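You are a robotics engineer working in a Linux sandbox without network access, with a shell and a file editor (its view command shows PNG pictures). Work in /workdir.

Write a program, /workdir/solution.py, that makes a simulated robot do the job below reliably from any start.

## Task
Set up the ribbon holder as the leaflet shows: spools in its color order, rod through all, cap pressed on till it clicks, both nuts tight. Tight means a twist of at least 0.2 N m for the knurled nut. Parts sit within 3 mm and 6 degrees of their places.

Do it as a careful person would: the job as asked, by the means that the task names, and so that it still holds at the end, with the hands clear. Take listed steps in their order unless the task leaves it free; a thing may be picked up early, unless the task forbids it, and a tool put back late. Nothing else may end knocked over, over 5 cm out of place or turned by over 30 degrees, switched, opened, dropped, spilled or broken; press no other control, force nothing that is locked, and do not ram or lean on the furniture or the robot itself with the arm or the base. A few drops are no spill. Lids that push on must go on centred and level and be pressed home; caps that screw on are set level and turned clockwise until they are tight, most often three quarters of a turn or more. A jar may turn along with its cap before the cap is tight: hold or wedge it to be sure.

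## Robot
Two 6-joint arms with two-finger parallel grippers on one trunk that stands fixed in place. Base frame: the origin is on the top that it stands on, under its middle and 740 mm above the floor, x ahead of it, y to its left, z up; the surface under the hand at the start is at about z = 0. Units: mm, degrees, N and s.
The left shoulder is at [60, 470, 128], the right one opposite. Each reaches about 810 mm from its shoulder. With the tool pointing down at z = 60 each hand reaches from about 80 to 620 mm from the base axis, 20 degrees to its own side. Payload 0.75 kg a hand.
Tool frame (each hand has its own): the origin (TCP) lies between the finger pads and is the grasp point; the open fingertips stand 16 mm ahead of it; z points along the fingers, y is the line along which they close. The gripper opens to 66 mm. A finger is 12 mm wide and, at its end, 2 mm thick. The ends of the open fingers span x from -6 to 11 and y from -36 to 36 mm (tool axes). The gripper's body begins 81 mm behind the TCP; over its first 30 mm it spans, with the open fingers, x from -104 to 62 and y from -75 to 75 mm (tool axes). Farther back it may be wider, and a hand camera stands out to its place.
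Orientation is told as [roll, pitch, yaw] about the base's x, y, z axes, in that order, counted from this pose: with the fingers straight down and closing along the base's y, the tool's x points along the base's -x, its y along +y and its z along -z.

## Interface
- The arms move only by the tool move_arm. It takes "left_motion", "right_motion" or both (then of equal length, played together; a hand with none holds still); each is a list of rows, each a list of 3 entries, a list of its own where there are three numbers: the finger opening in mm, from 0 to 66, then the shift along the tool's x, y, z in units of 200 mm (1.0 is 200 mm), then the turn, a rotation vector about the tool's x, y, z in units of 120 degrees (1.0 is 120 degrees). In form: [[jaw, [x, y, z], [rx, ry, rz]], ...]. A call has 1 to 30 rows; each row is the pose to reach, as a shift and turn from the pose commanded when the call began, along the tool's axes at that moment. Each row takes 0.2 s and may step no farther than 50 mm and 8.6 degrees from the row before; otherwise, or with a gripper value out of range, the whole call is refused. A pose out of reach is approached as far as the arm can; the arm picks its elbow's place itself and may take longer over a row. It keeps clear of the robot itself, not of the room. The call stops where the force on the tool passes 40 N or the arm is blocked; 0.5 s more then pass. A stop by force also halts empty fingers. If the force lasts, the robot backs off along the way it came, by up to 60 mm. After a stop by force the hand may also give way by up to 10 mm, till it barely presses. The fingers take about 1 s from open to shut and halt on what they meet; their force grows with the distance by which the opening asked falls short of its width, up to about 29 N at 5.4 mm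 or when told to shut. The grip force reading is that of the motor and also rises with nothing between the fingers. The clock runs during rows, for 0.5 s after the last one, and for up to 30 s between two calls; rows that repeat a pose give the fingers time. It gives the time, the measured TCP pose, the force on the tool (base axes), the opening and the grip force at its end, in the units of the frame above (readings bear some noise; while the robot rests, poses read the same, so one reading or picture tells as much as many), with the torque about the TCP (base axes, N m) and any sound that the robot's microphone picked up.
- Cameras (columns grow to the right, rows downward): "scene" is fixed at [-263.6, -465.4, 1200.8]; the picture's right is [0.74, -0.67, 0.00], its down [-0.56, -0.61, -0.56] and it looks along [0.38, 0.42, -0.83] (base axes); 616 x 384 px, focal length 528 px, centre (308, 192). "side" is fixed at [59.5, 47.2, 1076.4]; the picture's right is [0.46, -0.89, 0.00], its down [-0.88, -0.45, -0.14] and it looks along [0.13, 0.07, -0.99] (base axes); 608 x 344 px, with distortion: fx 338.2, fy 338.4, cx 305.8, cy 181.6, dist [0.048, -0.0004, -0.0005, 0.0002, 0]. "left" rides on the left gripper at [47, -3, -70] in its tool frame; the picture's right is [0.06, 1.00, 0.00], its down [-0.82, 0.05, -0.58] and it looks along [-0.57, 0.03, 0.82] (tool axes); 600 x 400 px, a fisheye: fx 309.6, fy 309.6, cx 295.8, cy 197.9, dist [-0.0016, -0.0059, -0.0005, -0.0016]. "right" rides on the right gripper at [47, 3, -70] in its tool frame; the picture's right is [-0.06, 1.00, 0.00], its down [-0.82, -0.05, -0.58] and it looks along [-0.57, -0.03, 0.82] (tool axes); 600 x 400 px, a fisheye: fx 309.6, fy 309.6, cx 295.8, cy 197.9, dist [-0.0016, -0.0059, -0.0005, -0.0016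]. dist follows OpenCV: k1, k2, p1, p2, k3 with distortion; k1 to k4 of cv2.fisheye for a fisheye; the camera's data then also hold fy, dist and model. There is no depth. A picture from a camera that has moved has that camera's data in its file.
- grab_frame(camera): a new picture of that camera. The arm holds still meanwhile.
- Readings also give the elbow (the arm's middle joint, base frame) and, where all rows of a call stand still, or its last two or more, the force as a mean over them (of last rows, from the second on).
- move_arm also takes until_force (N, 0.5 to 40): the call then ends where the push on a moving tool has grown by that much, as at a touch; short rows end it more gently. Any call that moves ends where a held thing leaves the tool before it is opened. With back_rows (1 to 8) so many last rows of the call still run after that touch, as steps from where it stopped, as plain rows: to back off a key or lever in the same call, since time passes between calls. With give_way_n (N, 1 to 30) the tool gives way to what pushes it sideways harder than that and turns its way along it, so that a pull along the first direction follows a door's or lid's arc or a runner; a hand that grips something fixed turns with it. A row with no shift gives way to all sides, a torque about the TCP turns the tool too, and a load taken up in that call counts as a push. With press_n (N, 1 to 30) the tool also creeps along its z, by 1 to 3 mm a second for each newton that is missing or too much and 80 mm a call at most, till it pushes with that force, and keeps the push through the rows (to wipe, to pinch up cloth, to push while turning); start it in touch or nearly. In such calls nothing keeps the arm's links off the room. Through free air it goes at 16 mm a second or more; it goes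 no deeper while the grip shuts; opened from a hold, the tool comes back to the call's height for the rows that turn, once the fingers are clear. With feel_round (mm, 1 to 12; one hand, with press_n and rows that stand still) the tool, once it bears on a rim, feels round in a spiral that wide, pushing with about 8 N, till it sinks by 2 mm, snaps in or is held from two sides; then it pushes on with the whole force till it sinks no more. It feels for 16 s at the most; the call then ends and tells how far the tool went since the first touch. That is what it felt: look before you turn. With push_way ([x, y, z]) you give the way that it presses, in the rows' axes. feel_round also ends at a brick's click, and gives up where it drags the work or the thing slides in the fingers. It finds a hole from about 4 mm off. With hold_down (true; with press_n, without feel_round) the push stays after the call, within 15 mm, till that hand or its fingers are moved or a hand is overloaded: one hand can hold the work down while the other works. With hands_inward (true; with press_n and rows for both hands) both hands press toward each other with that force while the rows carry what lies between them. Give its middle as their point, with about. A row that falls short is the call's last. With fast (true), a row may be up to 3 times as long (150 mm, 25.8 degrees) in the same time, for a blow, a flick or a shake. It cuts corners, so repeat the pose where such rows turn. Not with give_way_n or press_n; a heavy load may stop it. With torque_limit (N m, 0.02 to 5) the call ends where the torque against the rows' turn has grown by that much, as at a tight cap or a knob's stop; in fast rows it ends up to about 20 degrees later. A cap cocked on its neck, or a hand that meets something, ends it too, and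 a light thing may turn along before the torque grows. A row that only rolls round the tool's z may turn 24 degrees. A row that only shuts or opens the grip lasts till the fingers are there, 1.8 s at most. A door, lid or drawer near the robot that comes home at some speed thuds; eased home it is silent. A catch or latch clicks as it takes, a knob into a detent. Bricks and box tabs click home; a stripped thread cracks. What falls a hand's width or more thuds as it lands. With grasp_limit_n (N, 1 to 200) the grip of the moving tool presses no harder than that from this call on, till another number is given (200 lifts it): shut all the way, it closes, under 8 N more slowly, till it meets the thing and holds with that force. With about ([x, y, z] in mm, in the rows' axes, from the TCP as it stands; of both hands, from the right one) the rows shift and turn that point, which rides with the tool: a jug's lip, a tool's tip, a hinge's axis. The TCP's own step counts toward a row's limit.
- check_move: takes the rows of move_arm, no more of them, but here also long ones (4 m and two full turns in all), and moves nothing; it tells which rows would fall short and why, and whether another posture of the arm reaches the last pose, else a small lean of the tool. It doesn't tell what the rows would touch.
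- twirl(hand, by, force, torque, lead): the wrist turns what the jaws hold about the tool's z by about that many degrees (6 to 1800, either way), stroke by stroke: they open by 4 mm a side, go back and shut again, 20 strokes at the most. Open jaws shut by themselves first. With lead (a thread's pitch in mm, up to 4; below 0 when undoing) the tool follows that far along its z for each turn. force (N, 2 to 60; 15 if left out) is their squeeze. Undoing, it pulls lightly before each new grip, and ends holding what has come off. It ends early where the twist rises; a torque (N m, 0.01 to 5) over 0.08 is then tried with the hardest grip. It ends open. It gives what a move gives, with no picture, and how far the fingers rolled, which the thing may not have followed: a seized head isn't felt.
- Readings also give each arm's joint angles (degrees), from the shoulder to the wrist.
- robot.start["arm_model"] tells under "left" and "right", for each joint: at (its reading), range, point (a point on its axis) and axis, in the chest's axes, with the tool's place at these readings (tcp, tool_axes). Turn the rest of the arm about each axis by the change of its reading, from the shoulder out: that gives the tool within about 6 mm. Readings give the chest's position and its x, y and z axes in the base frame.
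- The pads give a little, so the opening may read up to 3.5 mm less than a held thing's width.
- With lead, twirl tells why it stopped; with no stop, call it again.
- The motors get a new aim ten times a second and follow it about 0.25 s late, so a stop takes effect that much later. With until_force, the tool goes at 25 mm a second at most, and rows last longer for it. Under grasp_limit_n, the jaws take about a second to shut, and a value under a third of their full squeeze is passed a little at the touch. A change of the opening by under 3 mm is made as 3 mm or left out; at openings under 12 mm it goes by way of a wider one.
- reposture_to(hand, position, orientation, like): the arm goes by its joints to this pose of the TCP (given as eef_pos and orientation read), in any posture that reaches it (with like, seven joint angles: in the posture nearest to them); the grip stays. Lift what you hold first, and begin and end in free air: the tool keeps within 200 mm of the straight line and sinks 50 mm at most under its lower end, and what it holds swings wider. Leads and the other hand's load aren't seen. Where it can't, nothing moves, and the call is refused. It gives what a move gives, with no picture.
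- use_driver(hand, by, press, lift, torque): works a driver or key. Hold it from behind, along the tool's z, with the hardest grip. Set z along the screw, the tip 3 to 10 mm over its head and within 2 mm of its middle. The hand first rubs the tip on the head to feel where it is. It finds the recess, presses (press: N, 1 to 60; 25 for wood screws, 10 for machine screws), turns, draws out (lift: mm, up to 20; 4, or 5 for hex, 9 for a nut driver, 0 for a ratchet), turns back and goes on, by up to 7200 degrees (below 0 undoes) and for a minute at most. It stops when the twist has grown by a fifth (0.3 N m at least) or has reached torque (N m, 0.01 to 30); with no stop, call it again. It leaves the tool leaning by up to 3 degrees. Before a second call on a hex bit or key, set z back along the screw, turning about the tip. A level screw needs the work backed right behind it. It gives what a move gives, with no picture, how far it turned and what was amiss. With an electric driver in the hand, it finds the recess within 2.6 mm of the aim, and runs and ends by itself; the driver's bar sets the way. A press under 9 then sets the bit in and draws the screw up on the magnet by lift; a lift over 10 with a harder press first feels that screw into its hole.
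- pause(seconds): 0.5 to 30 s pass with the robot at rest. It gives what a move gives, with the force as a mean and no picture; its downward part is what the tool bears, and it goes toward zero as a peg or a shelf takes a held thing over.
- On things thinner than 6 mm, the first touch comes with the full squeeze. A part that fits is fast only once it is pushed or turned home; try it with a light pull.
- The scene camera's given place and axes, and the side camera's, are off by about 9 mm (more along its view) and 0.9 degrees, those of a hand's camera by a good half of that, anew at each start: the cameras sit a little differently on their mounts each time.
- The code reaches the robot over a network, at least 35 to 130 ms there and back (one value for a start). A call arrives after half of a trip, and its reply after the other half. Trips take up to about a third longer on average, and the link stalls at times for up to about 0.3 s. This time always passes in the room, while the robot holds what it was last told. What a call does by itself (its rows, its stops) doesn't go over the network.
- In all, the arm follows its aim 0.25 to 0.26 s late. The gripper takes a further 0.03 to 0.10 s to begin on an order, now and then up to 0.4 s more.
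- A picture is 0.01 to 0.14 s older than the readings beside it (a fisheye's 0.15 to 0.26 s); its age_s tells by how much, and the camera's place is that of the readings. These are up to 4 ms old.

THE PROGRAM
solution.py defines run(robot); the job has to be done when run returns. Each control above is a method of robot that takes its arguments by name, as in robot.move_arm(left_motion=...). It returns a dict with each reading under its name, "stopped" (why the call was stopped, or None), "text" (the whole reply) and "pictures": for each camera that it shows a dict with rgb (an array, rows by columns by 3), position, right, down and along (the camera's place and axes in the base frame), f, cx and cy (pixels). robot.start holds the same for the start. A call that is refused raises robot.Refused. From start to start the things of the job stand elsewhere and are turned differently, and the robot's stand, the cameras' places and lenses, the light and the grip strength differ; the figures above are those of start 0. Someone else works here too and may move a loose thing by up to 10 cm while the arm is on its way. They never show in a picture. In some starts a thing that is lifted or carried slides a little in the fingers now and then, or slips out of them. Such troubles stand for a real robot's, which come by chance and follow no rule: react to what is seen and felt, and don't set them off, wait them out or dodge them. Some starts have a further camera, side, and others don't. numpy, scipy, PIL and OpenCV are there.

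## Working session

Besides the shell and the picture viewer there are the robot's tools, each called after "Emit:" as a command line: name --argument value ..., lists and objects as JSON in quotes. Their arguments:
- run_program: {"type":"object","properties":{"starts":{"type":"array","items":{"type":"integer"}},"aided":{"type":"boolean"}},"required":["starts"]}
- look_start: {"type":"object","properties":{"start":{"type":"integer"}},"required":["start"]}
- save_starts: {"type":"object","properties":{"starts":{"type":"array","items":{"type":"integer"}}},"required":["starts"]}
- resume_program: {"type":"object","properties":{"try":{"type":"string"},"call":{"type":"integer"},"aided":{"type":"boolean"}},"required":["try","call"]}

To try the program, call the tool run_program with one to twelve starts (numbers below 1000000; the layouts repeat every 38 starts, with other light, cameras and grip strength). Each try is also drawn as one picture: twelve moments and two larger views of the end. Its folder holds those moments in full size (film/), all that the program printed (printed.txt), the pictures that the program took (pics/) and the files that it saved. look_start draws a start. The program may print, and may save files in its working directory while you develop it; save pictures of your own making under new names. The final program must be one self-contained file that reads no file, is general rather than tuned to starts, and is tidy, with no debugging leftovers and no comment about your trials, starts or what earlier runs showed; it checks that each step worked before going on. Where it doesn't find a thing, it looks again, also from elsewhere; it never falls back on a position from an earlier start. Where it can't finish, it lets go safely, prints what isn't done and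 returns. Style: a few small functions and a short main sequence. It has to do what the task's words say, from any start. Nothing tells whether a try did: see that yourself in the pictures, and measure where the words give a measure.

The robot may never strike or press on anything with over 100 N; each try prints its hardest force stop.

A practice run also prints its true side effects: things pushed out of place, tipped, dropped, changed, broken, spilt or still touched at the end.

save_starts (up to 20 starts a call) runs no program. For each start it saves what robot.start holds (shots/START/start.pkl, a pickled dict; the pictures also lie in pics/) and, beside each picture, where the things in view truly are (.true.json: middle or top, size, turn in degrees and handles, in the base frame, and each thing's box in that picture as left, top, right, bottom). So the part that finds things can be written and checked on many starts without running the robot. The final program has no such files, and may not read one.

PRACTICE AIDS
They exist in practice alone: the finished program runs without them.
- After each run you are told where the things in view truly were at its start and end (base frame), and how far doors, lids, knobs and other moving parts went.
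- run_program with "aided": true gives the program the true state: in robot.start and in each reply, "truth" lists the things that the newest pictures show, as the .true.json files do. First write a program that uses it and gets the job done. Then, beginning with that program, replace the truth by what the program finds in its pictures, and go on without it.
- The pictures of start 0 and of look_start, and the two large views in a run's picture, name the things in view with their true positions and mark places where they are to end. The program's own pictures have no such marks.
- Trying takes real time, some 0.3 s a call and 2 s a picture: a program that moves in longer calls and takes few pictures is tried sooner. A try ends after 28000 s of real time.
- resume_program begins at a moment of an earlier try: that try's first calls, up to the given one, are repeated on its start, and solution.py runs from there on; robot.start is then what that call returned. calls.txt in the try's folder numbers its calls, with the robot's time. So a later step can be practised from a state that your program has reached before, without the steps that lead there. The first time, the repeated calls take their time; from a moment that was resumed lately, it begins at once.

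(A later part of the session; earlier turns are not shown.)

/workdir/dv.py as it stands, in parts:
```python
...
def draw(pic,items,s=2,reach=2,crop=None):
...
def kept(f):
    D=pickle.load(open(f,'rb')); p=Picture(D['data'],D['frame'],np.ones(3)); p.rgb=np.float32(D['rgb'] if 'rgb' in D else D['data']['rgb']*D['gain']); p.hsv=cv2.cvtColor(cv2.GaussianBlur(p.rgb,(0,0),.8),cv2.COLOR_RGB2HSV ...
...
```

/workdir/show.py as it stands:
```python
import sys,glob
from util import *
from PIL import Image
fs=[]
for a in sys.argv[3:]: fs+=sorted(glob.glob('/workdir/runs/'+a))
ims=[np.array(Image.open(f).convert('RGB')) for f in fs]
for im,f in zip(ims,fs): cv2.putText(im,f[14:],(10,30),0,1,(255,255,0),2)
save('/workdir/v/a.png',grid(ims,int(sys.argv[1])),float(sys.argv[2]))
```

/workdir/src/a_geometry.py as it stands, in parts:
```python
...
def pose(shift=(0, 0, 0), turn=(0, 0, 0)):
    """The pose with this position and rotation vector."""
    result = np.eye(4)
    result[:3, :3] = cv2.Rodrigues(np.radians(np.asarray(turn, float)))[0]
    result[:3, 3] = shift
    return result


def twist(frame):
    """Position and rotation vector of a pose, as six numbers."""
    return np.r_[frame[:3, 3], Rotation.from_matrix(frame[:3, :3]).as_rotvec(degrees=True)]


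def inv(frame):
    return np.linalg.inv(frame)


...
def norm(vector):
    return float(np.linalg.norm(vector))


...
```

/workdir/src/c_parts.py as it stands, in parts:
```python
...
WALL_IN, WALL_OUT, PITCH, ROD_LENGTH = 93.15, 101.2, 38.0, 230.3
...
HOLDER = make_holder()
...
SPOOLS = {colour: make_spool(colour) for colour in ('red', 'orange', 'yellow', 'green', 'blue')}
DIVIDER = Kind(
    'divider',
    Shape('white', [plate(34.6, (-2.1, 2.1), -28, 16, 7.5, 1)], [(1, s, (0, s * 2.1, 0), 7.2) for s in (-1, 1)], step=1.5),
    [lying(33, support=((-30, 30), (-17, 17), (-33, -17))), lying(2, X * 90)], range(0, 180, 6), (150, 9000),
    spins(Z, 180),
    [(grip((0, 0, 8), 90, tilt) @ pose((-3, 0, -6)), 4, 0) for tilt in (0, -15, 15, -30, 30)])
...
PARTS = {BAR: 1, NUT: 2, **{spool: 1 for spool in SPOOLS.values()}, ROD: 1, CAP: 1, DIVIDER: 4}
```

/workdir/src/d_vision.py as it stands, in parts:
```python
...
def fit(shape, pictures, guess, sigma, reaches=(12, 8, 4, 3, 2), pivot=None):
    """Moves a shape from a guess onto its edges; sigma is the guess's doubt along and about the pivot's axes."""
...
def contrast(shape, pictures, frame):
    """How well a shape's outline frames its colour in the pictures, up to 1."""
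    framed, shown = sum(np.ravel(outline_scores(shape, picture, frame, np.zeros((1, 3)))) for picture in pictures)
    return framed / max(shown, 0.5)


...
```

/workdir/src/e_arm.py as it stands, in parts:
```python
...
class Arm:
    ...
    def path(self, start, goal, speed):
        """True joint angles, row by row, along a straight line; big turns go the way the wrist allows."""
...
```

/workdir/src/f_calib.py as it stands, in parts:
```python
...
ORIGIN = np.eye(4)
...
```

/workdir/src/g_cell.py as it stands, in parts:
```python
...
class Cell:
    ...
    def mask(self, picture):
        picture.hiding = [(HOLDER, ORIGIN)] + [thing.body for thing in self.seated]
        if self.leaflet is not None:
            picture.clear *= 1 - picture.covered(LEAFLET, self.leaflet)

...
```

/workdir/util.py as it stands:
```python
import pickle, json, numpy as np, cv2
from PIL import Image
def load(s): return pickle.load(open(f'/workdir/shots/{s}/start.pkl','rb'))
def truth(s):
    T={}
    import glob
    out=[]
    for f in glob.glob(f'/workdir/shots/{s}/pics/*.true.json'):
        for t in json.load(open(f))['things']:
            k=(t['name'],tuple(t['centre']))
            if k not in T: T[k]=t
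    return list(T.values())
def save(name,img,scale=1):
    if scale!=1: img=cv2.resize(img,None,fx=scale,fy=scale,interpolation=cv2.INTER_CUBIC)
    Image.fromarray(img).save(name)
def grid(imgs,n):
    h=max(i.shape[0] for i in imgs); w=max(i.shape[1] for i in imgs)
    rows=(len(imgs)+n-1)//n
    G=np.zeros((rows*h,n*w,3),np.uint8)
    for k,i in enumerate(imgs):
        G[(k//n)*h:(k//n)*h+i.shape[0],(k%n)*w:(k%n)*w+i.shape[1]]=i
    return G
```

```bash
cd /workdir && for s in 2 3 4 6; do echo "== $s"; grep -E "  check|  down" runs/030_start$s/notes.txt | cut -c1-120 | grep -A1 -E "down" | grep -v "^--" | paste - - | sed -E 's/ +/ /g' | cut -c1-200| grep -E "spool"; done; grep -h "  check" runs/030_start*/notes.txt | awk '{k=$3; if($4=="spool"||$4=="bar"){k=$4; s=$5;c=$6}else{s=$4;c=$5}; a[k]=a[k]" "s"/"c} END{for(k in a)print k,a[k]}'
```

```text
== 2
 263 down [-0.5 -0.6 0.8 0.5 0.1 0. ] [-5. 6.9 7.4]	 268 check red spool 0.62 121 [-0.8 0.5 1. ] [ 0.5 -1.1 0. ]
 313 down [0.4 0.1 1.5 3.6 0. 0. ] [-6.5 5.4 2.9]	 318 check orange spool 0.33 65 [ 2.1 -0.3 1.5] [ 0.2 -0.4 0.1]
 364 down [-0.4 -0.8 0.1 2.5 0.1 0.1] [ 1.1 -3.5 14.8]	 369 check yellow spool 0.65 130 [-0.6 -0.4 1.2] [ 0.5 -1.3 0.2]
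 414 down [ 0.1 -0.5 2. 0.3 -0.3 0.4] [ 0.7 -0.2 12.6]	 419 check green spool 0.7 89 [ 0.7 -1.1 0.3] [-0.7 0.2 -0.3]
 447 down [ 1.2 0.1 1.4 0.2 -0.2 -0.3] [ 7.5 12.6 1. ]	 452 check blue spool 0.61 137 [-1. -0.8 0.5] [-0.5 0.5 -0.5]
== 3
 301 down [-0.2 1. 0.8 0.1 -0.2 0.3] [ 1.5 -0.5 12.9]	 306 check red spool 0.58 101 [0.1 0.7 1. ] [ 0.4 -0.5 0.3]
 330 down [ 0.6 -0. 0.6 3.7 -0. 0.2] [ 1.3 -0.5 10.4]	 335 check orange spool 0.45 100 [ 1.5 -0.9 -0.3] [-0.3 0.1 -0.9]
 383 down [ 0.4 0.5 0.5 0.1 -0.3 -0.2] [ 1.1 -1. 8. ]	 388 check yellow spool 0.67 129 [0.8 0.9 1.3] [ 0.6 0.5 -0.1]
 411 down [-0.3 -0.9 1.7 -0.7 -0.4 0. ] [-0.1 1. 9.9]	 416 check green spool 0.58 127 [ 1.9 -0.8 -0.7] [-0.8 -0.1 -0.7]
 439 down [-0.2 -0. 1. 0.5 -0.3 -0. ] [-1.2 2.5 6.7]	 444 check blue spool 0.39 76 [-0.3 0.1 0. ] [ 2.4 0.3 -0.1]
== 4
1034 down [ 0.2 -0.2 1.8 -0. -0.3 0.1] [-1.3 2.8 9.8]	1039 check red spool 0.46 85 [ 0.4 -0.5 0.8] [1.3 0.1 0.1]
1064 down [-1.5 -0. 0.8 -0.1 -0.3 -0.2] [-1. -2. 8.4]	1069 check orange spool 0.69 133 [1.7 0.4 0.8] [ 0.7 -0.2 -0.1]
1115 down [ 0.8 0.8 -1.1 1.5 -0.2 -0.1] [ 0.4 1.4 11.8]	1120 check yellow spool 0.67 138 [-0.3 -0.2 1.4] [ 0.4 0.8 -0. ]
1144 down [ 0.4 0.2 1.6 0.7 -0.3 0.2] [-0.2 1.3 8.8]	1149 check green spool 0.48 100 [ 1.9 -0.7 -0.4] [ 2.7 -0. -1.2]
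1173 down [ 0.2 0.5 -0. 2. -0.1 -0.4] [ 2.5 -3.3 11.2]	1178 check blue spool 0.67 135 [2. 0.8 0.3] [-0.1 0.4 -0.2]
== 6
 320 down [-0.3 -0.7 1. -0.2 0. 0.3] [-0.4 -0.5 12.2]	 325 check red spool 0.79 143 [ 0.4 -0.1 1.4] [ 0.6 -1. 0.2]
 372 down [-0.4 0.4 0.8 0.1 0.1 -0. ] [-0.7 -0.4 11.8]	 377 check orange spool 0.37 74 [-0.6 0.6 1. ] [1.4 0.4 0.6]
 424 down [-0.2 0. 0.4 -0.1 -0.1 0. ] [ 1.3 -1.3 12.4]	 429 check yellow spool 0.7 142 [-0.1 -0.2 1.4] [ 0.6 -0.4 -0.2]
 474 down [-0.5 -0.6 2. -1. -0. 0.2] [ 1. -1.2 15. ]	 479 check green spool 0.71 114 [ 1.8 -1.5 -0.1] [-0.9 1.1 -0.4]
 526 down [-0.3 -0. 0.8 0.3 -0. -0.1] [ 2.4 -3. 2.8]	 531 check blue spool 0.55 117 [ 0.1 -0.9 -0. ] [-0.7 0.4 -0.4]
rod  0.91/49 0.91/49 0.96/52 0.89/48
divider  1.0/86 0.98/45 0.98/45 1.0/86 1.0/44 1.0/88 1.0/88 1.0/88 0.98/45 0.96/44 1.0/46 1.0/88 1.0/88 1.0/88 1.0/88 1.0/46 0.98/45 1.0/44 0.98/45 1.0/88 1.0/86 1.0/52 1.0/86 1.0/46 1.0/44 1.0/44 0.96/44 0.96/44 1.0/46 1.0/44 1.0/86
cap  0.83/81 0.81/79 0.84/82 0.82/79
nut  0.83/76 0.84/72 0.84/76 0.79/84 0.81/81 0.7/77 0.83/78 0.76/78
spool  0.64/121 0.63/127 0.61/134 0.65/95 0.62/121 0.33/65 0.65/130 0.7/89 0.61/137 0.58/101 0.45/100 0.67/129 0.58/127 0.39/76 0.46/85 0.69/133 0.67/138 0.48/100 0.67/135 0.79/143 0.37/74 0.7/142 0.71/114 0.55/117 0.56/114 0.61/123 0.49/113 0.67/124 0.66/115
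bar  0.99/136 1.0/140 1.0/148 0.99/138
```

```bash
cd /workdir && ls runs/030_start4 | grep -v "^k\|^ck"; ls runs/030_start4/film runs/030_start4/pics | head -30; cat runs/030_start4/printed.txt; sed -n '/^1178 CHECK/,/^1301/p' runs/030_start4/notes.txt | cut -c1-170 | grep -v "counts\|holder"
```

```text
calls.txt
film
film.png
notes.txt
pics
printed.txt
solution.py
runs/030_start4/film:
00_0s.png
01_52s.png
02_105s.png
03_185s.png
04_285s.png
05_439s.png
06_666s.png
07_822s.png
08_1012s.png
09_1248s.png
10_1535s.png
11_1870s.png

runs/030_start4/pics:
000_left.json
000_left.png
000_right.json
000_right.png
000_scene.json
000_scene.png
000_side.json
000_side.png
004_left.json
004_left.png
008_left.json
008_left.png
012_left.json
012_left.png
016_left.json
DONE
1178 CHECKPOINT {'order': ['red', 'orange', 'yellow', 'green', 'blue'], 'step': 9} real 1298 clock 1205.0
1180   TEXT move_arm hardest press of base, trunk or arm so far: 47 N
1181 approach rod right cost 62 [  94.5 -407.    28.4 -109.6  116.5   24.3]
1183   TEXT move_arm hardest press of base, trunk or arm so far: 47 N
1184   TEXT pause hardest press of base, trunk or arm so far: 47 N
1185   seen 0.7 [3.4 0.6 1.3] [ 0.4 -0.   0.1]
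1186   TEXT move_arm hardest press of base, trunk or arm so far: 47 N
1186   run up 1 [-0.5  0.  -0.9]
1187   TEXT move_arm hardest press of base, trunk or arm so far: 47 N
1188   TEXT move_arm hardest press of base, trunk or arm so far: 47 N
1188   closed 20.6 [ 0.  -0.6 -1.5  0.  -0.1  0.2] [-0.1 -0.1 -0.1] 24.0
1189   TEXT move_arm hardest press of base, trunk or arm so far: 47 N
1191   TEXT move_arm hardest press of base, trunk or arm so far: 47 N
1194   TEXT move_arm hardest press of base, trunk or arm so far: 47 N
1195   TEXT pause hardest press of base, trunk or arm so far: 47 N
1197   TEXT pause hardest press of base, trunk or arm so far: 47 N
1198   rod 0.87 377 [-0.5 -0.3  1.2  0.   0.7  0.3] tip [  -3.6 -120.8   41.5]
1199   TEXT move_arm hardest press of base, trunk or arm so far: 47 N
1200   TEXT move_arm hardest press of base, trunk or arm so far: 47 N
1200   run up 2 [-0.5 -0.  -0.7]
1201   TEXT pause hardest press of base, trunk or arm so far: 47 N
1203   TEXT pause hardest press of base, trunk or arm so far: 47 N
1204   rod 0.84 388 [-0.2 -0.2  0.1 -0.2 -0.1 -0. ] tip [   0.5 -108.8   38.9]
1205   TEXT move_arm hardest press of base, trunk or arm so far: 47 N
1205   run up 1 [ 0.1 -0.2 -1.1]
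1206   TEXT move_arm hardest press of base, trunk or arm so far: 47 N
1206   feed -95.2 [-0.9 -0.6  0.5  0.   0.1  0.2] [-5.9 -3.8  0.3]
1207   TEXT move_arm hardest press of base, trunk or arm so far: 47 N
1207   feed -87.2 [-0.9  0.2 -0.2  0.1 -0.1  0. ] [-4.6 -3.4 -0.4]
1209   TEXT move_arm hardest press of base, trunk or arm so far: 47 N
1210   TEXT move_arm hardest press of base, trunk or arm so far: 47 N
1210   feed -67 [-0.6  0.5 -0.5  0.2  0.   0.1] [-5.1 -4.8  0.6]
1211   TEXT move_arm hardest press of base, trunk or arm so far: 47 N
1211   feed -53 [-0.2  1.1 -0.2 -0.1 -0.1 -0.1] [-5.4 -4.7 -0.7]
1212   TEXT move_arm hardest press of base, trunk or arm so far: 47 N
1212   feed -46 [-1.8 -0.3 -0.6 -0.1  0.1 -0.3] [-5.5 -5.4 -0.6]
1213   TEXT move_arm hardest press of base, trunk or arm so far: 47 N
1213   feed -29 [ 0.   0.9 -0.6  0.  -0.  -0.1] [-6.7 -4.3 -0.5]
1214   TEXT move_arm hardest press of base, trunk or arm so far: 47 N
1214   feed -15 [-0.8  0.3 -0.2  0.   0.1 -0.3] [-6.2 -4.3 -0.6]
1215   TEXT move_arm hardest press of base, trunk or arm so far: 47 N
1215   feed -8 [-0.6 -0.8 -0.9  0.1  0.  -0.1] [-5.6 -6.  -0.2]
1216   TEXT move_arm hardest press of base, trunk or arm so far: 47 N
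1216   feed 9 [-0.4 -0.1 -0.2  0.2 -0.  -0.3] [-6.4 -5.1 -0.4]
1217   TEXT move_arm hardest press of base, trunk or arm so far: 47 N
1217   feed 23 [-1.2 -0.7  0.5  0.2  0.1 -0.1] [-6.3 -5.2 -1.6]
1218   TEXT move_arm hardest press of base, trunk or arm so far: 47 N
1218   feed 30 [ 0.   1.1  0.3  0.3 -0.   0.1] [-6.3 -6.1 -0.7]
1219   TEXT move_arm hardest press of base, trunk or arm so far: 47 N
1219   feed 47 [-0.3  0.6 -0.4 -0.1  0.1 -0. ] [-6.1 -6.1  0.2]
1220   TEXT move_arm hardest press of base, trunk or arm so far: 47 N
1220   feed 61 [-0.5  0.5 -0.8 -0.1  0.  -0.1] [-5.7 -5.9  0.2]
1221   TEXT move_arm hardest press of base, trunk or arm so far: 47 N
1221   feed 68 [-1.1  1.   0.  -0.1 -0.1 -0.2] [-5.7 -6.2 -0.3]
1222   TEXT move_arm hardest press of base, trunk or arm so far: 47 N
1222   feed 85.15 [-0.7  0.8  0.2 -0.1 -0.1  0. ] [-5.9 -7.   0.7]
1223   TEXT move_arm hardest press of base, trunk or arm so far: 47 N
1223   feed 99.15 [-1.2  0.3 -0.  -0.1 -0.1 -0. ] [-5.6 -6.7  0.6]
1224   TEXT move_arm hardest press of base, trunk or arm so far: 47 N
1224   feed 106.15 [-0.9 -0.6  0.1 -0.   0.2 -0. ] [-7.2 -7.6 -1.8]
1225   TEXT move_arm hardest press of base, trunk or arm so far: 47 N
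1225   feed 119.2 [-1.2 -0.9 -1.1 -0.1  0.1 -0. ] [-5.  -7.9  0. ]
1226   TEXT move_arm hardest press of base, trunk or arm so far: 47 N
1227   TEXT move_arm hardest press of base, trunk or arm so far: 47 N
1228   TEXT move_arm hardest press of base, trunk or arm so far: 47 N
1229   TEXT pause hardest press of base, trunk or arm so far: 47 N
1230   check rod 0.96 52 [-1.5 -0.1 -1.5] [ 0.1 -0.3  0.5]
1230 CHECKPOINT {'order': ['red', 'orange', 'yellow', 'green', 'blue'], 'step': 10} real 1374 clock 1290.0
1232   TEXT move_arm hardest press of base, trunk or arm so far: 47 N
1233 approach cap left cost 72 [-93.  167.8  18.9 148.4  73.8 -32.9]
1235   TEXT move_arm hardest press of base, trunk or arm so far: 47 N
1236   TEXT pause hardest press of base, trunk or arm so far: 47 N
1237   seen 0.66 [1.7 1.5 1.2] [ 0.  -0.  -0.3]
1238   TEXT move_arm hardest press of base, trunk or arm so far: 47 N
1238   run up 1 [1.3 0.4 0.6]
1239   TEXT move_arm hardest press of base, trunk or arm so far: 47 N
1240   TEXT move_arm hardest press of base, trunk or arm so far: 47 N
1240   closed 21.5 [ 0.3  1.2  0.5  0.1  0.2 -0. ] [ 1.5 -1.5  0.2] 24.0
1241   TEXT move_arm hardest press of base, trunk or arm so far: 47 N
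1243   TEXT move_arm hardest press of base, trunk or arm so far: 47 N
1244 approach rod right cost 63 [  -0.  -112.8   46.6 -113.4  113.4   25.1]
1246   TEXT move_arm hardest press of base, trunk or arm so far: 47 N
1247   TEXT pause hardest press of base, trunk or arm so far: 47 N
1249   TEXT move_arm hardest press of base, trunk or arm so far: 47 N
1249   run up 1 [-0.1  0.4  0.9]
1250   TEXT move_arm hardest press of base, trunk or arm so far: 47 N
1251   TEXT move_arm hardest press of base, trunk or arm so far: 47 N
1251   closed 20.6 [ 0.2 -0.8  0.2  0.3  0.1  0.2] [1.1 1.4 0.6] 24.2
1252   TEXT pause hardest press of base, trunk or arm so far: 47 N
1253   sight 0.75 39 [-0.2  0.1  0.1 -0.1  0.1 -0. ]
1254   TEXT move_arm hardest press of base, trunk or arm so far: 47 N
1254   run up 1 [ 0.1 -0.1  0.5]
1255   TEXT move_arm hardest press of base, trunk or arm so far: 47 N
1255   cap on [-0.2 11.7  0.2 -0.1 -0.2 -0.1] [-5.3  2.9  0.5]
1256   TEXT move_arm hardest press of base, trunk or arm so far: 47 N
1257   TEXT move_arm hardest press of base, trunk or arm so far: 47 N
1258   TEXT move_arm hardest press of base, trunk or arm so far: 47 N
1258   cap 8 [-0.3  3.8 -0.3  0.5 -0.1 -0.2] [ 0.3  9.9 -1.9] other [  -0.3 -110.2   49. ] [  1.8 -12.4  -2.9]
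1259   TEXT move_arm hardest press of base, trunk or arm so far: 47 N
1260   TEXT move_arm hardest press of base, trunk or arm so far: 47 N
1260   cap 12 [-0.5  3.8 -0.1  0.4  0.1  0.1] [ 1.4 10.7 -1.6] other [  -0.2 -109.8   49.5] [  0.5 -18.5  -2.9]
1261   TEXT move_arm hardest press of base, trunk or arm so far: 47 N
1262   TEXT move_arm hardest press of base, trunk or arm so far: 47 N
1262   cap 16 [-0.9  3.6  0.1  0.5 -0.  -0.1] [ 2.3 15.6 -0.9] other [  -0.4 -109.8   49.7] [ -0.7 -24.4  -3.8]
1263   TEXT move_arm hardest press of base, trunk or arm so far: 47 N
1264   TEXT move_arm heard: snap
1264   TEXT move_arm hardest press of base, trunk or arm so far: 47 N
1264   cap 20 [-0.9  2.6  0.2  0.3 -0.1 -0. ] [ 4.  17.6 -3.1] other [  -0.7 -109.4   49.6] [  3.8 -25.4  -0.4]
1265   TEXT move_arm hardest press of base, trunk or arm so far: 47 N
1266   TEXT move_arm hardest press of base, trunk or arm so far: 47 N
1267   TEXT move_arm hardest press of base, trunk or arm so far: 47 N
1268   TEXT move_arm hardest press of base, trunk or arm so far: 47 N
1269   TEXT move_arm hardest press of base, trunk or arm so far: 47 N
1270   TEXT move_arm hardest press of base, trunk or arm so far: 47 N
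1271   TEXT move_arm hardest press of base, trunk or arm so far: 47 N
1272   TEXT move_arm hardest press of base, trunk or arm so far: 47 N
1273   TEXT pause hardest press of base, trunk or arm so far: 47 N
1274   check cap 0.84 82 [-0.6  1.8 -0.2] [-0.9  0.1  1.9]
1274 CHECKPOINT {'order': ['red', 'orange', 'yellow', 'green', 'blue'], 'step': 11} real 1447 clock 1361.0
1276   TEXT move_arm hardest press of base, trunk or arm so far: 47 N
1277 approach guide bar left cost 8 [ 103.8  -58.1   18.5 -119.9 -134.2   -0.2]
1279   TEXT move_arm hardest press of base, trunk or arm so far: 47 N
1280   TEXT pause hardest press of base, trunk or arm so far: 47 N
1281   seen 0.96 [ 0.9  0.9 -0.7] [ 0.   0.  -0.1]
1282   TEXT move_arm hardest press of base, trunk or arm so far: 47 N
1283   TEXT move_arm hardest press of base, trunk or arm so far: 47 N
1283   run up 2 [-0.2  0.9 -2. ]
1284   TEXT move_arm hardest press of base, trunk or arm so far: 47 N
1285   TEXT move_arm hardest press of base, trunk or arm so far: 47 N
1285   closed 17.1 [-1.1  1.  -0.1  0.2  0.2  0. ] [ 11.2 -10.1   3.9] 24.3
1286   TEXT move_arm hardest press of base, trunk or arm so far: 47 N
1288   TEXT move_arm hardest press of base, trunk or arm so far: 47 N
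1289   TEXT pause hardest press of base, trunk or arm so far: 47 N
1290   sight 1.0 128 [-0.8  0.2  0.2 -0.   0.1  0.2]
1291   TEXT move_arm hardest press of base, trunk or arm so far: 47 N
1291   run up 1 [ 0.1  0.1 -0.2]
1292   TEXT move_arm hardest press of base, trunk or arm so far: 47 N
1292   going 14 [ 0.   0.2 14.8  0.   0.  -0.1] [ 0.9 -1.7  3.3]
1293   TEXT move_arm hardest press of base, trunk or arm so far: 47 N
1293   going 6 [-0.5  0.3  6.8  0.1  0.1  0.1] [ 0.5 -1.9  3. ]
1294   TEXT move_arm hardest press of base, trunk or arm so far: 47 N
1294   going -1 [ 0.2  0.1 -0.4 -0.  -0.1  0. ] [ 1.1 -1.5  3.9]
1295   TEXT pause hardest press of base, trunk or arm so far: 47 N
1296   sight 0.98 117 [ 0.5 -0.  -0.1  0.   0.  -0. ]
1296   down [-0.   0.5 -0.7 -0.1 -0.1  0.1] [ 0.5 -1.3  8. ]
1297   TEXT move_arm hardest press of base, trunk or arm so far: 47 N
1298   TEXT move_arm hardest press of base, trunk or arm so far: 47 N
1299   TEXT move_arm hardest press of base, trunk or arm so far: 47 N
1300   TEXT pause hardest press of base, trunk or arm so far: 47 N
1301   check guide bar 1.0 148 [-0.3  1.2 -0.5] [-0.1  0.2  0.1]
```

```bash
cd /workdir && cat > t56.py <<'E'
from dv import *
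order=['red','orange','yellow','green','blue']
seats=[pose((0,(2-b)*PITCH,38)) for b in range(5)]
for run,n0 in (('030_start4',1039),('030_start3',306)):
  print(run)
  for f in sorted(glob.glob(f'runs/{run}/k*.pkl')):
    n=int(f.split('/k')[1][:4])
    if n<n0 or 'survey' in f: continue
    p,fr=kept(f); p.hiding=[]
    h=fit(HOLDER,[p],ORIGIN,(1.5,1.5,1.5,.3,.3,.3),(8,4,3,2),pose((0,50,30)))
    p.hiding=[(HOLDER,h.frame)]+[(DIVIDER.shape,h.frame@pose((0,s*PITCH,38))) for s in (-1.5,-.5,.5,1.5)]
    r=fit(SPOOLS['red'].shape,[p],h.frame@seats[0],(2,2,2,3,3,3),(8,4,3,2))
    if r.count>40: print(f[-20:],round(h.share,2),h.count,round(r.share,2),r.count,twist(inv(h.frame@seats[0])@r.frame))
E
python t56.py
```

```text
030_start4
art4/k1039_check.pkl 0.67 414 0.33 58 [ 0.44 -0.59  1.27 -1.43  0.04  0.22]
tart4/k1198_rodb.pkl 0.45 239 0.58 42 [ 0.4  -0.12  0.49  0.06  0.35  0.35]
art4/k1230_check.pkl 0.5 272 0.76 41 [ 0.35 -0.1  -0.71 -1.81 -0.02  0.87]
art4/k1274_check.pkl 0.55 302 0.67 89 [ 0.06 -1.27  2.05 -1.62 -0.33 -0.49]
art4/k1482_sight.pkl 0.71 295 0.39 41 [ 1.93 -1.49 -0.68  0.74 -0.26 -0.87]
art4/k1487_sight.pkl 0.68 291 0.44 42 [ 1.66 -0.94 -0.25  0.66  0.51 -0.48]
art4/k1621_check.pkl 0.42 244 0.59 91 [ 1.19 -1.23  2.33  0.31 -0.03  3.07]
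030_start3
art3/k0306_check.pkl 0.66 378 0.51 91 [ 0.39  0.89  0.84  1.54  0.32 -0.47]
art3/k0319_sight.pkl 0.44 190 1.0 49 [ 0.28  2.27  1.57 -0.12 -0.3   0.46]
art3/k0330_sight.pkl 0.21 89 0.82 64 [ 0.21  1.7   0.26 -0.41 -0.56  0.02]
art3/k0335_check.pkl 0.59 265 1.0 49 [0.26 1.91 1.35 0.32 0.45 0.44]
art3/k0519_sight.pkl 0.54 106 0.83 45 [ 0.49 -0.38  1.67 -3.07  0.14  1.44]
art3/k0543_sight.pkl 0.52 105 0.82 50 [ 0.54 -0.47  1.75 -3.31  0.02  1.49]
art3/k0592_check.pkl 0.57 324 0.82 108 [ 0.23  1.03  1.2  -1.24 -0.77  0.06]
art3/k1033_check.pkl 0.44 257 0.55 55 [ 1.31  0.42  2.44 -1.64  0.08 -2.41]
```

```bash
cd /workdir && grep -h "find divider" runs/030_start*/notes.txt | cut -c1-220; grep -h "find cap" runs/030_start2/notes.txt; grep -h "  seen" runs/030_start*/notes.txt -B3 | grep -E "approach|seen" | paste - - | awk '{k=$3; if($4=="spool"||$4=="bar")k=$4; for(i=1;i<=NF;i++) if($i=="seen") a[k]=a[k]" "$(i+1)} END{for(k in a)print k,a[k]}'; python show.py 2 .6 '030_start7/k029*seen.jpg' '030_start7/k0359*seen.jpg'; ls runs/030_start7/*seen.jpg
```

```text
 113 find divider [(0.61, [-89, 265, 32, 22]), (0.56, [-77, 233, 32, 22]), (0.55, [-63, 202, 32, 22]), (0.41, [-102, 296, 32, 22])]
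 113 find divider [(0.83, [-139, 120, 32, 171]), (0.63, [-135, 153, 33, 171]), (0.62, [-125, 220, 33, 172]), (0.55, [-130, 187, 33, 172])]
 113 find divider [(0.58, [-59, 268, 32, 149]), (0.54, [-92, 208, 33, 150]), (0.52, [-71, 235, 33, 149]), (0.43, [-110, 179, 33, 150])]
 113 find divider [(0.63, [-203, 161, 32, 159]), (0.37, [-239, 65, 35, 159]), (0.36, [-215, 129, 33, 159]), (0.28, [-313, -141, 32, 66])]
 305 find divider [(0.62, [-203, 161, 32, 159]), (0.37, [-240, 65, 34, 159]), (0.35, [-215, 129, 33, 159]), (0.27, [-314, -143, 32, 65])]
 496 find divider [(0.35, [-204, 162, 33, 159]), (0.26, [-239, 77, 32, 160]), (0.26, [-316, -69, 32, 115]), (0.22, [-314, -142, 32, 68])]
 688 find divider [(0.59, [-227, 98, 32, 159]), (0.54, [-203, 161, 32, 159]), (0.53, [-215, 129, 32, 159]), (0.49, [-317, -148, 32, 59])]
 884 find divider [(0.62, [-203, 161, 32, 159]), (0.38, [-240, 66, 34, 159]), (0.37, [-215, 129, 33, 159]), (0.25, [-227, 97, 34, 159])]
 113 find divider [(0.58, [-209, 155, 32, 166]), (0.57, [-201, 188, 32, 166]), (0.41, [-217, 122, 32, 166]), (0.29, [-182, 218, 33, 167])]
 113 find divider [(0.87, [-134, 194, 32, 149]), (0.67, [-117, 223, 32, 149]), (0.66, [-99, 252, 32, 149]), (0.46, [-82, 282, 31, 147])]
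 113 find divider [(0.6, [-168, 143, 32, 6]), (0.54, [-172, 177, 32, 6]), (0.52, [-161, 75, 32, 6]), (0.49, [-164, 109, 32, 6])]
 113 find divider [(0.69, [-248, 140, 32, 26]), (0.59, [-263, 170, 32, 26]), (0.32, [-232, 109, 31, 26]), (0.29, [-217, 79, 33, 26])]
 113 find cap [(0.55, [-328, -140, 10, -10])]
 749 find cap [(0.53, [101, 150, 9, 2])]
rod  0.68 0.54 0.7 0.64
divider  0.81 0.77 0.79 0.8 0.84 0.83 0.83 0.82 0.85 0.82 0.73 0.74 0.8 0.83 0.84 0.82 0.79 0.79 0.83 0.6 0.83 0.88 0.88 0.87 0.68 0.67 0.69 0.7 0.84 0.82 0.8 0.71
cap  0.63 0.69 0.66 0.3
nut  0.67 0.61 0.6 0.55 0.55 0.59 0.58 0.63
spool  0.46 0.44 0.34 0.47 0.51 0.24 0.41 0.49 0.51 0.38 0.22 0.49 0.5 0.23 0.27 0.53 0.43 0.5 0.33 0.52 0.5 0.26 0.44 0.51 0.5 0.42 0.51 0.51 0.26 0.46 0.55 0.49 0.24 0.29 0.52 0.51 0.22 0.37 0.55 0.47 0.53 0.39 0.28 0.15 0.15 0.17 0.15 0.14 0.17 0.17 0.45 0.47 0.28 0.51 0.5 0.23 0.41
bar  0.93 0.0 0.95 0.96 0.95
runs/030_start7/k0120_seen.jpg
runs/030_start7/k0145_seen.jpg
runs/030_start7/k0168_seen.jpg
runs/030_start7/k0196_seen.jpg
runs/030_start7/k0221_seen.jpg
runs/030_start7/k0241_seen.jpg
runs/030_start7/k0271_seen.jpg
runs/030_start7/k0291_seen.jpg
runs/030_start7/k0359_seen.jpg
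runs/030_start7/k0426_seen.jpg
runs/030_start7/k0494_seen.jpg
runs/030_start7/k0562_seen.jpg
runs/030_start7/k0629_seen.jpg
runs/030_start7/k0697_seen.jpg
```

View /workdir/v/a.png

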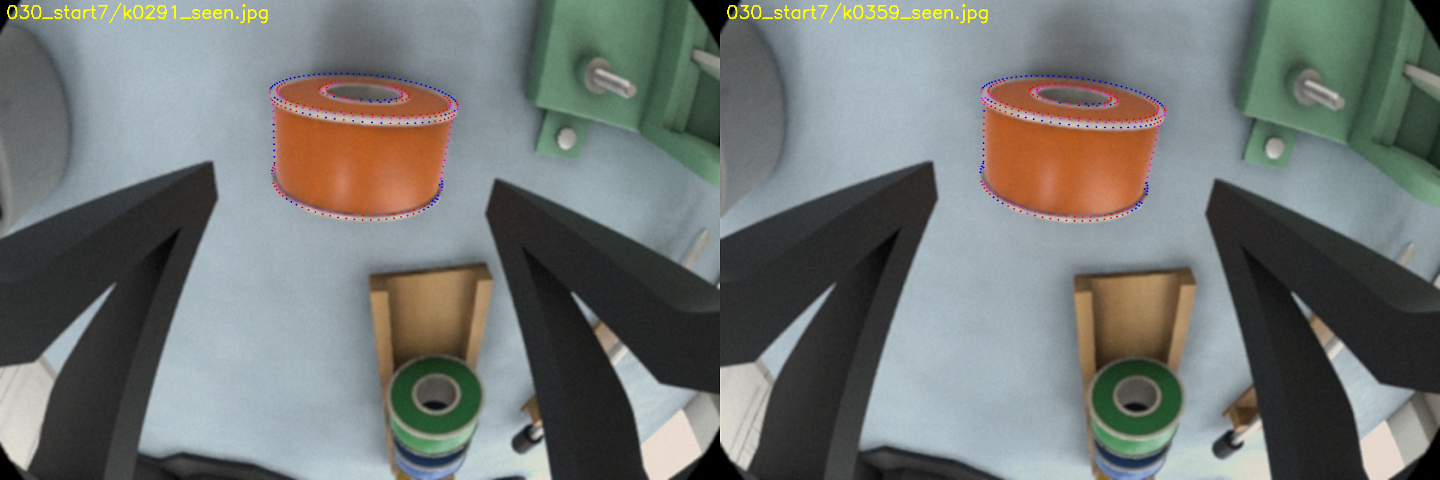

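```bash
cd /workdir && cat > t57.py <<'E'
from dv import *
import re,collections
K={k.name:k for k in PARTS}; out=collections.defaultdict(list)
for d in sorted(glob.glob('runs/030_start*')):
    name=None
    for line in open(d+'/notes.txt'):
        m=re.match(r' *\d+ approach (.*) (left|right) cost',line)
        if m: name=m.group(1)
        m=re.match(r' *(\d+)   seen',line)
        if m:
            p,fr=kept(d+'/k%04d_seen.pkl'%int(m.group(1))); k=K[name]; r=[]
            for sh in {k.rough:1,k.shape:1}:
                f=fit(sh,[p],fr[0],(5,5,1,.3,.3,8),(8,4,3,2),pose(fr[0][:3,3])); r+=[f.share,contrast(k.rough,[p],f.frame)]
                if sh is not k.rough: r+=[norm((f.frame-fr[0])[:2,3])]
            out[name.split()[-1] if 'spool' not in name else name].append(r)
for k,v in out.items(): print(k,len(v),np.min(v,0),np.median(v,0),np.max(v,0))
E
python t57.py; python - <<'E'
import sys; sys.path.insert(0,'/workdir')
from dv import *
import os; os.chdir('/workdir')
fs=sorted(glob.glob('runs/030_start4/k0305_survey*.pkl'),key=lambda f:int(f.split('survey')[1][:-4]))
ims=[]
D=[pose((x,y,32),Z*159) for x,y in((-203,161),(-215,129),(-227,97),(-239,65))]
for f in fs[:3]:
    p,_=kept(f); ims.append(draw(p,[(DIVIDER.shape,T) for T in D],1.3)); ims.append(cv2.resize(np.uint8(np.dstack([p.mask('white')*p.clear]*3)*255),None,fx=1.3,fy=1.3))
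save('v/a.png',grid(ims,2),.9)
E
```

```text
divider 32 [0.87 0.67] [0.98 0.84] [1.   0.91]
red spool 14 [0.59 0.67 0.69 0.62 0.42] [0.63 0.78 0.79 0.67 0.76] [0.72 0.83 0.85 0.77 1.05]
orange spool 16 [0.45 0.31 0.62 0.36 0.34] [0.49 0.45 0.7  0.43 0.84] [0.58 0.73 0.84 0.6  1.18]
yellow spool 12 [0.6  0.77 0.72 0.58 0.62] [0.62 0.82 0.79 0.69 0.82] [0.68 0.86 0.82 0.81 1.16]
green spool 8 [0.43 0.45 0.47 0.43 0.22] [0.48 0.55 0.69 0.52 0.53] [0.61 0.67 0.74 0.56 0.96]
blue spool 7 [0.57 0.73 0.68 0.64 0.59] [0.59 0.82 0.74 0.72 0.75] [0.66 0.87 0.81 0.76 1.03]
rod 4 [0.85 0.6 ] [0.9  0.76] [0.92 0.79]
cap 4 [0.55 0.56] [0.85 0.77] [0.87 0.79]
bar 5 [0. 0.] [1.   0.94] [1.   0.96]
nut 8 [0.74 0.71] [0.82 0.74] [0.84 0.78]
```

View /workdir/v/a.png

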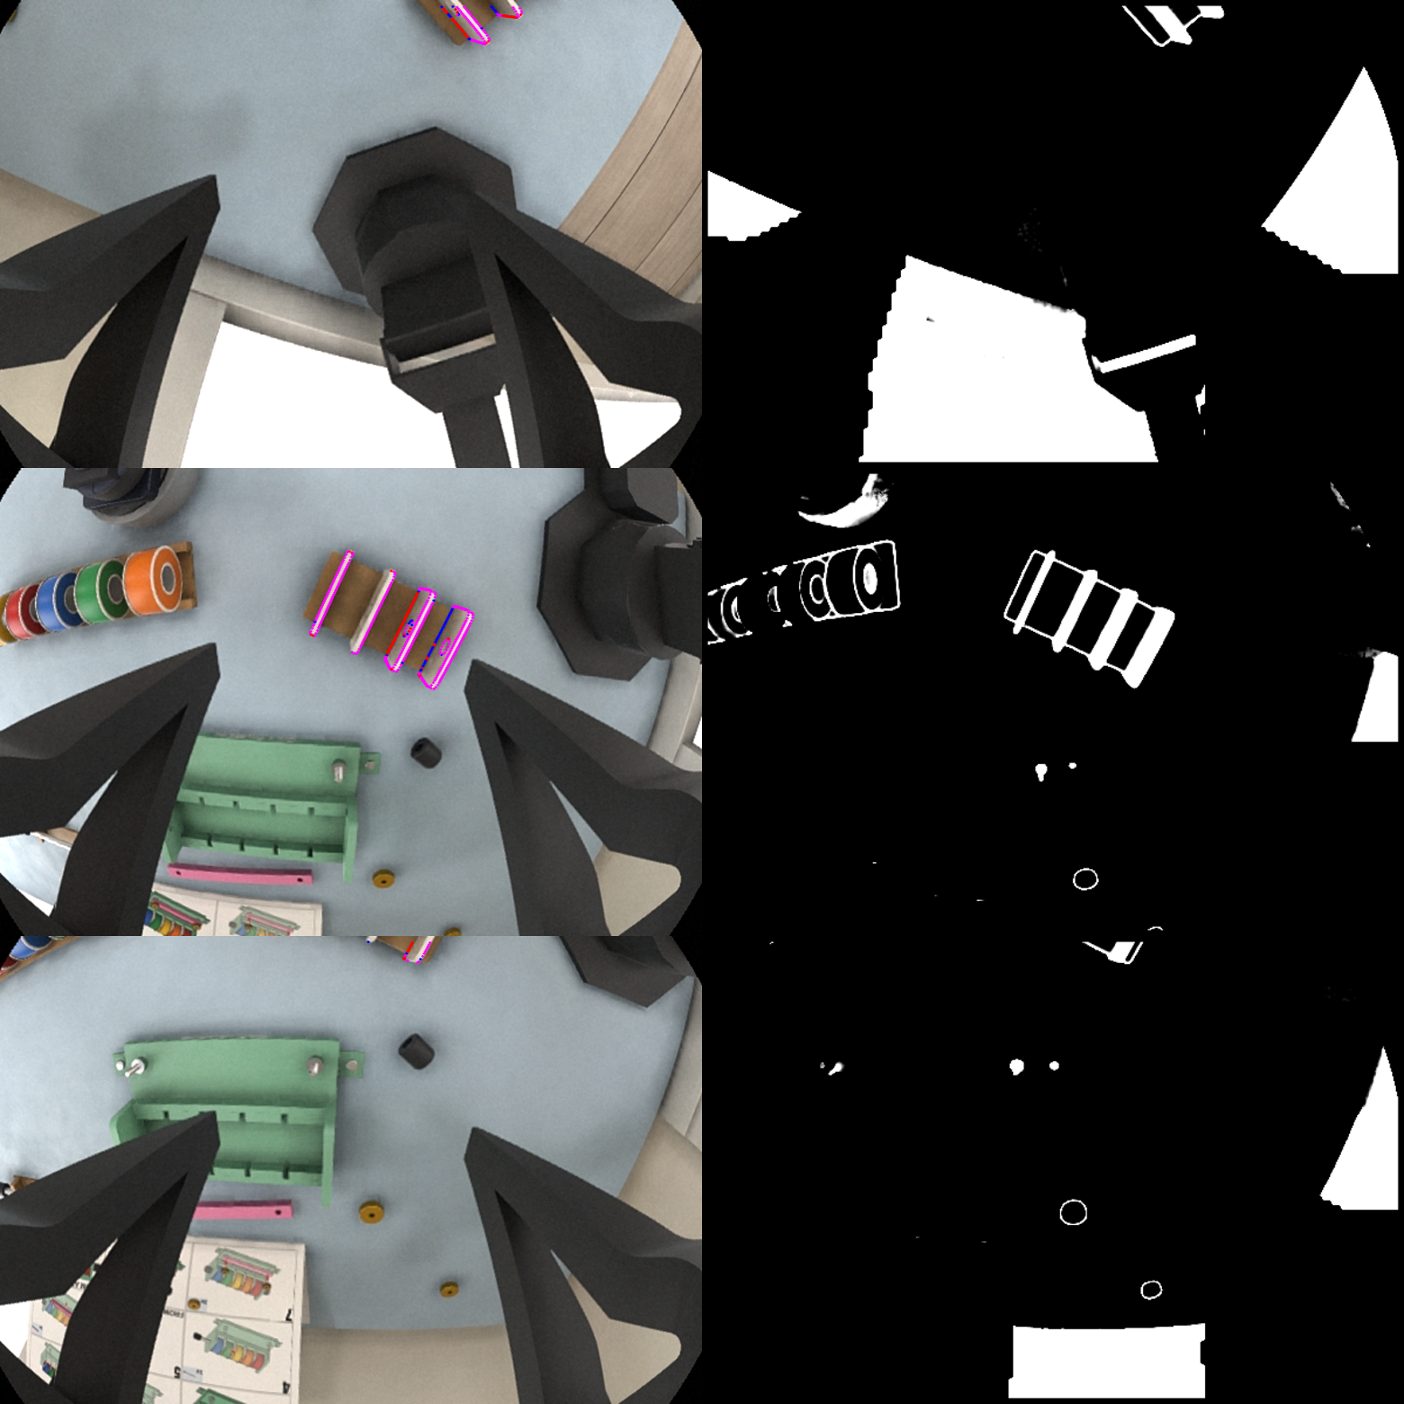

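```bash
cd /workdir && sed -n '/^ 185 CHECK/,$p' runs/030_start5/notes.txt | grep -v "holder" | cut -c1-150 | head -24; grep "find guide" runs/030_start3/notes.txt; ls runs/030_start5/k01[6-9]* runs/030_start5/k020* | grep jpg | tr '\n' ' '; python show.py 2 .6 '030_start5/k0175*.jpg' '030_start5/k019*.jpg' '030_start5/k0203*.jpg'
```

```text
 185 CHECKPOINT {'order': ['red', 'orange', 'yellow', 'green', 'blue'], 'step': 3} real 294 clock 277.6
 186 approach divider left cost 5 [-180.5  210.6   46.9   21.   178.8    0. ]
 190   seen 0.6 [-2.1  1.8 -0. ] [ 0.  -0.  -1.2]
 192   run up 2 [ 0.  -0.5 -0.1]
 194   closed 3.2 [-0.3 -0.1  0.4  0.1 -0.1 -0.2] [-0.7 -0.7  0. ] 33.0
 199   sight 0.73 11 [ 0.2  0.3 -0.7  0.   1.   0.4]
 200   run up 1 [-0.1  0.4  1.9]
 201   going 8 [ 2.9 -0.9 12.9 -0.2 -0.9 -0.1] [ 3.6  2.1 10.4]
 204   sight 0.53 10 [ 0.1  0.1 -0.2  0.   1.6  0.6]
 205   run up 1 [ 0.1 -0.2  0.1]
 206   going 8 [ 1.7 -0.8 11.5 -0.4 -0.5  0. ] [ 2.3  0.3 10.4]
 209   sight 0.37 10 [ 0.2  0.  -0.1  0.   1.3  0.5]
 210   run up 1 [ 0.7 -0.5 -0.6]
 211   going 8 [ 0.3 -0.1 11.8 -0.1 -0.2 -0.1] [0.6 0.4 8.5]
 214   sight 0.58 11 [ 0.4 -0.1  0.3  0.   0.7  0.3]
 215   run up 1 [ 0.3  0.  -0.5]
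 216   going 8 [ 1.2 -0.6 12.  -0.2 -0.4  0. ] [0.9 2.2 9.4]
 219   sight 0.78 14 [ 2.   0.1  0.1 -0.1  0.5  0.5]
 220   run up 1 [-0.5  0.1 -0.8]
 221   going 8 [-0.9  0.2  9.6 -0.2  0.   0.1] [ 0.2 -0.1  9.4]
 222   going -1 [ 1.5 -0.2  5.3 -0.4 -0.5 -0. ] [-1.1  1.3 18.8]
 225   sight 1.0 25 [ 1.6  0.2 -0.3 -1.   7.9  0.2]
 226   run up 1 [-0.6 -0.2  0.9]
 227   going 8 [ 0.   0.5 10.1 -0.  -0.3 -0.4] [-0.2  0.   6.4]
 113 find guide bar [(0.82, [67, 29, 4, 6])]
 660 find guide bar [(0.97, [105, -17, 5, 6])]
runs/030_start5/k0162_check.jpg runs/030_start5/k0167_seen.jpg runs/030_start5/k0175_sight.jpg runs/030_start5/k0180_sight.jpg runs/030_start5/k0185_check.jpg runs/030_start5/k0190_seen.jpg runs/030_start5/k0199_sight.jpg runs/030_start5/k0204_sight.jpg runs/030_start5/k0209_sight.jpg 
```

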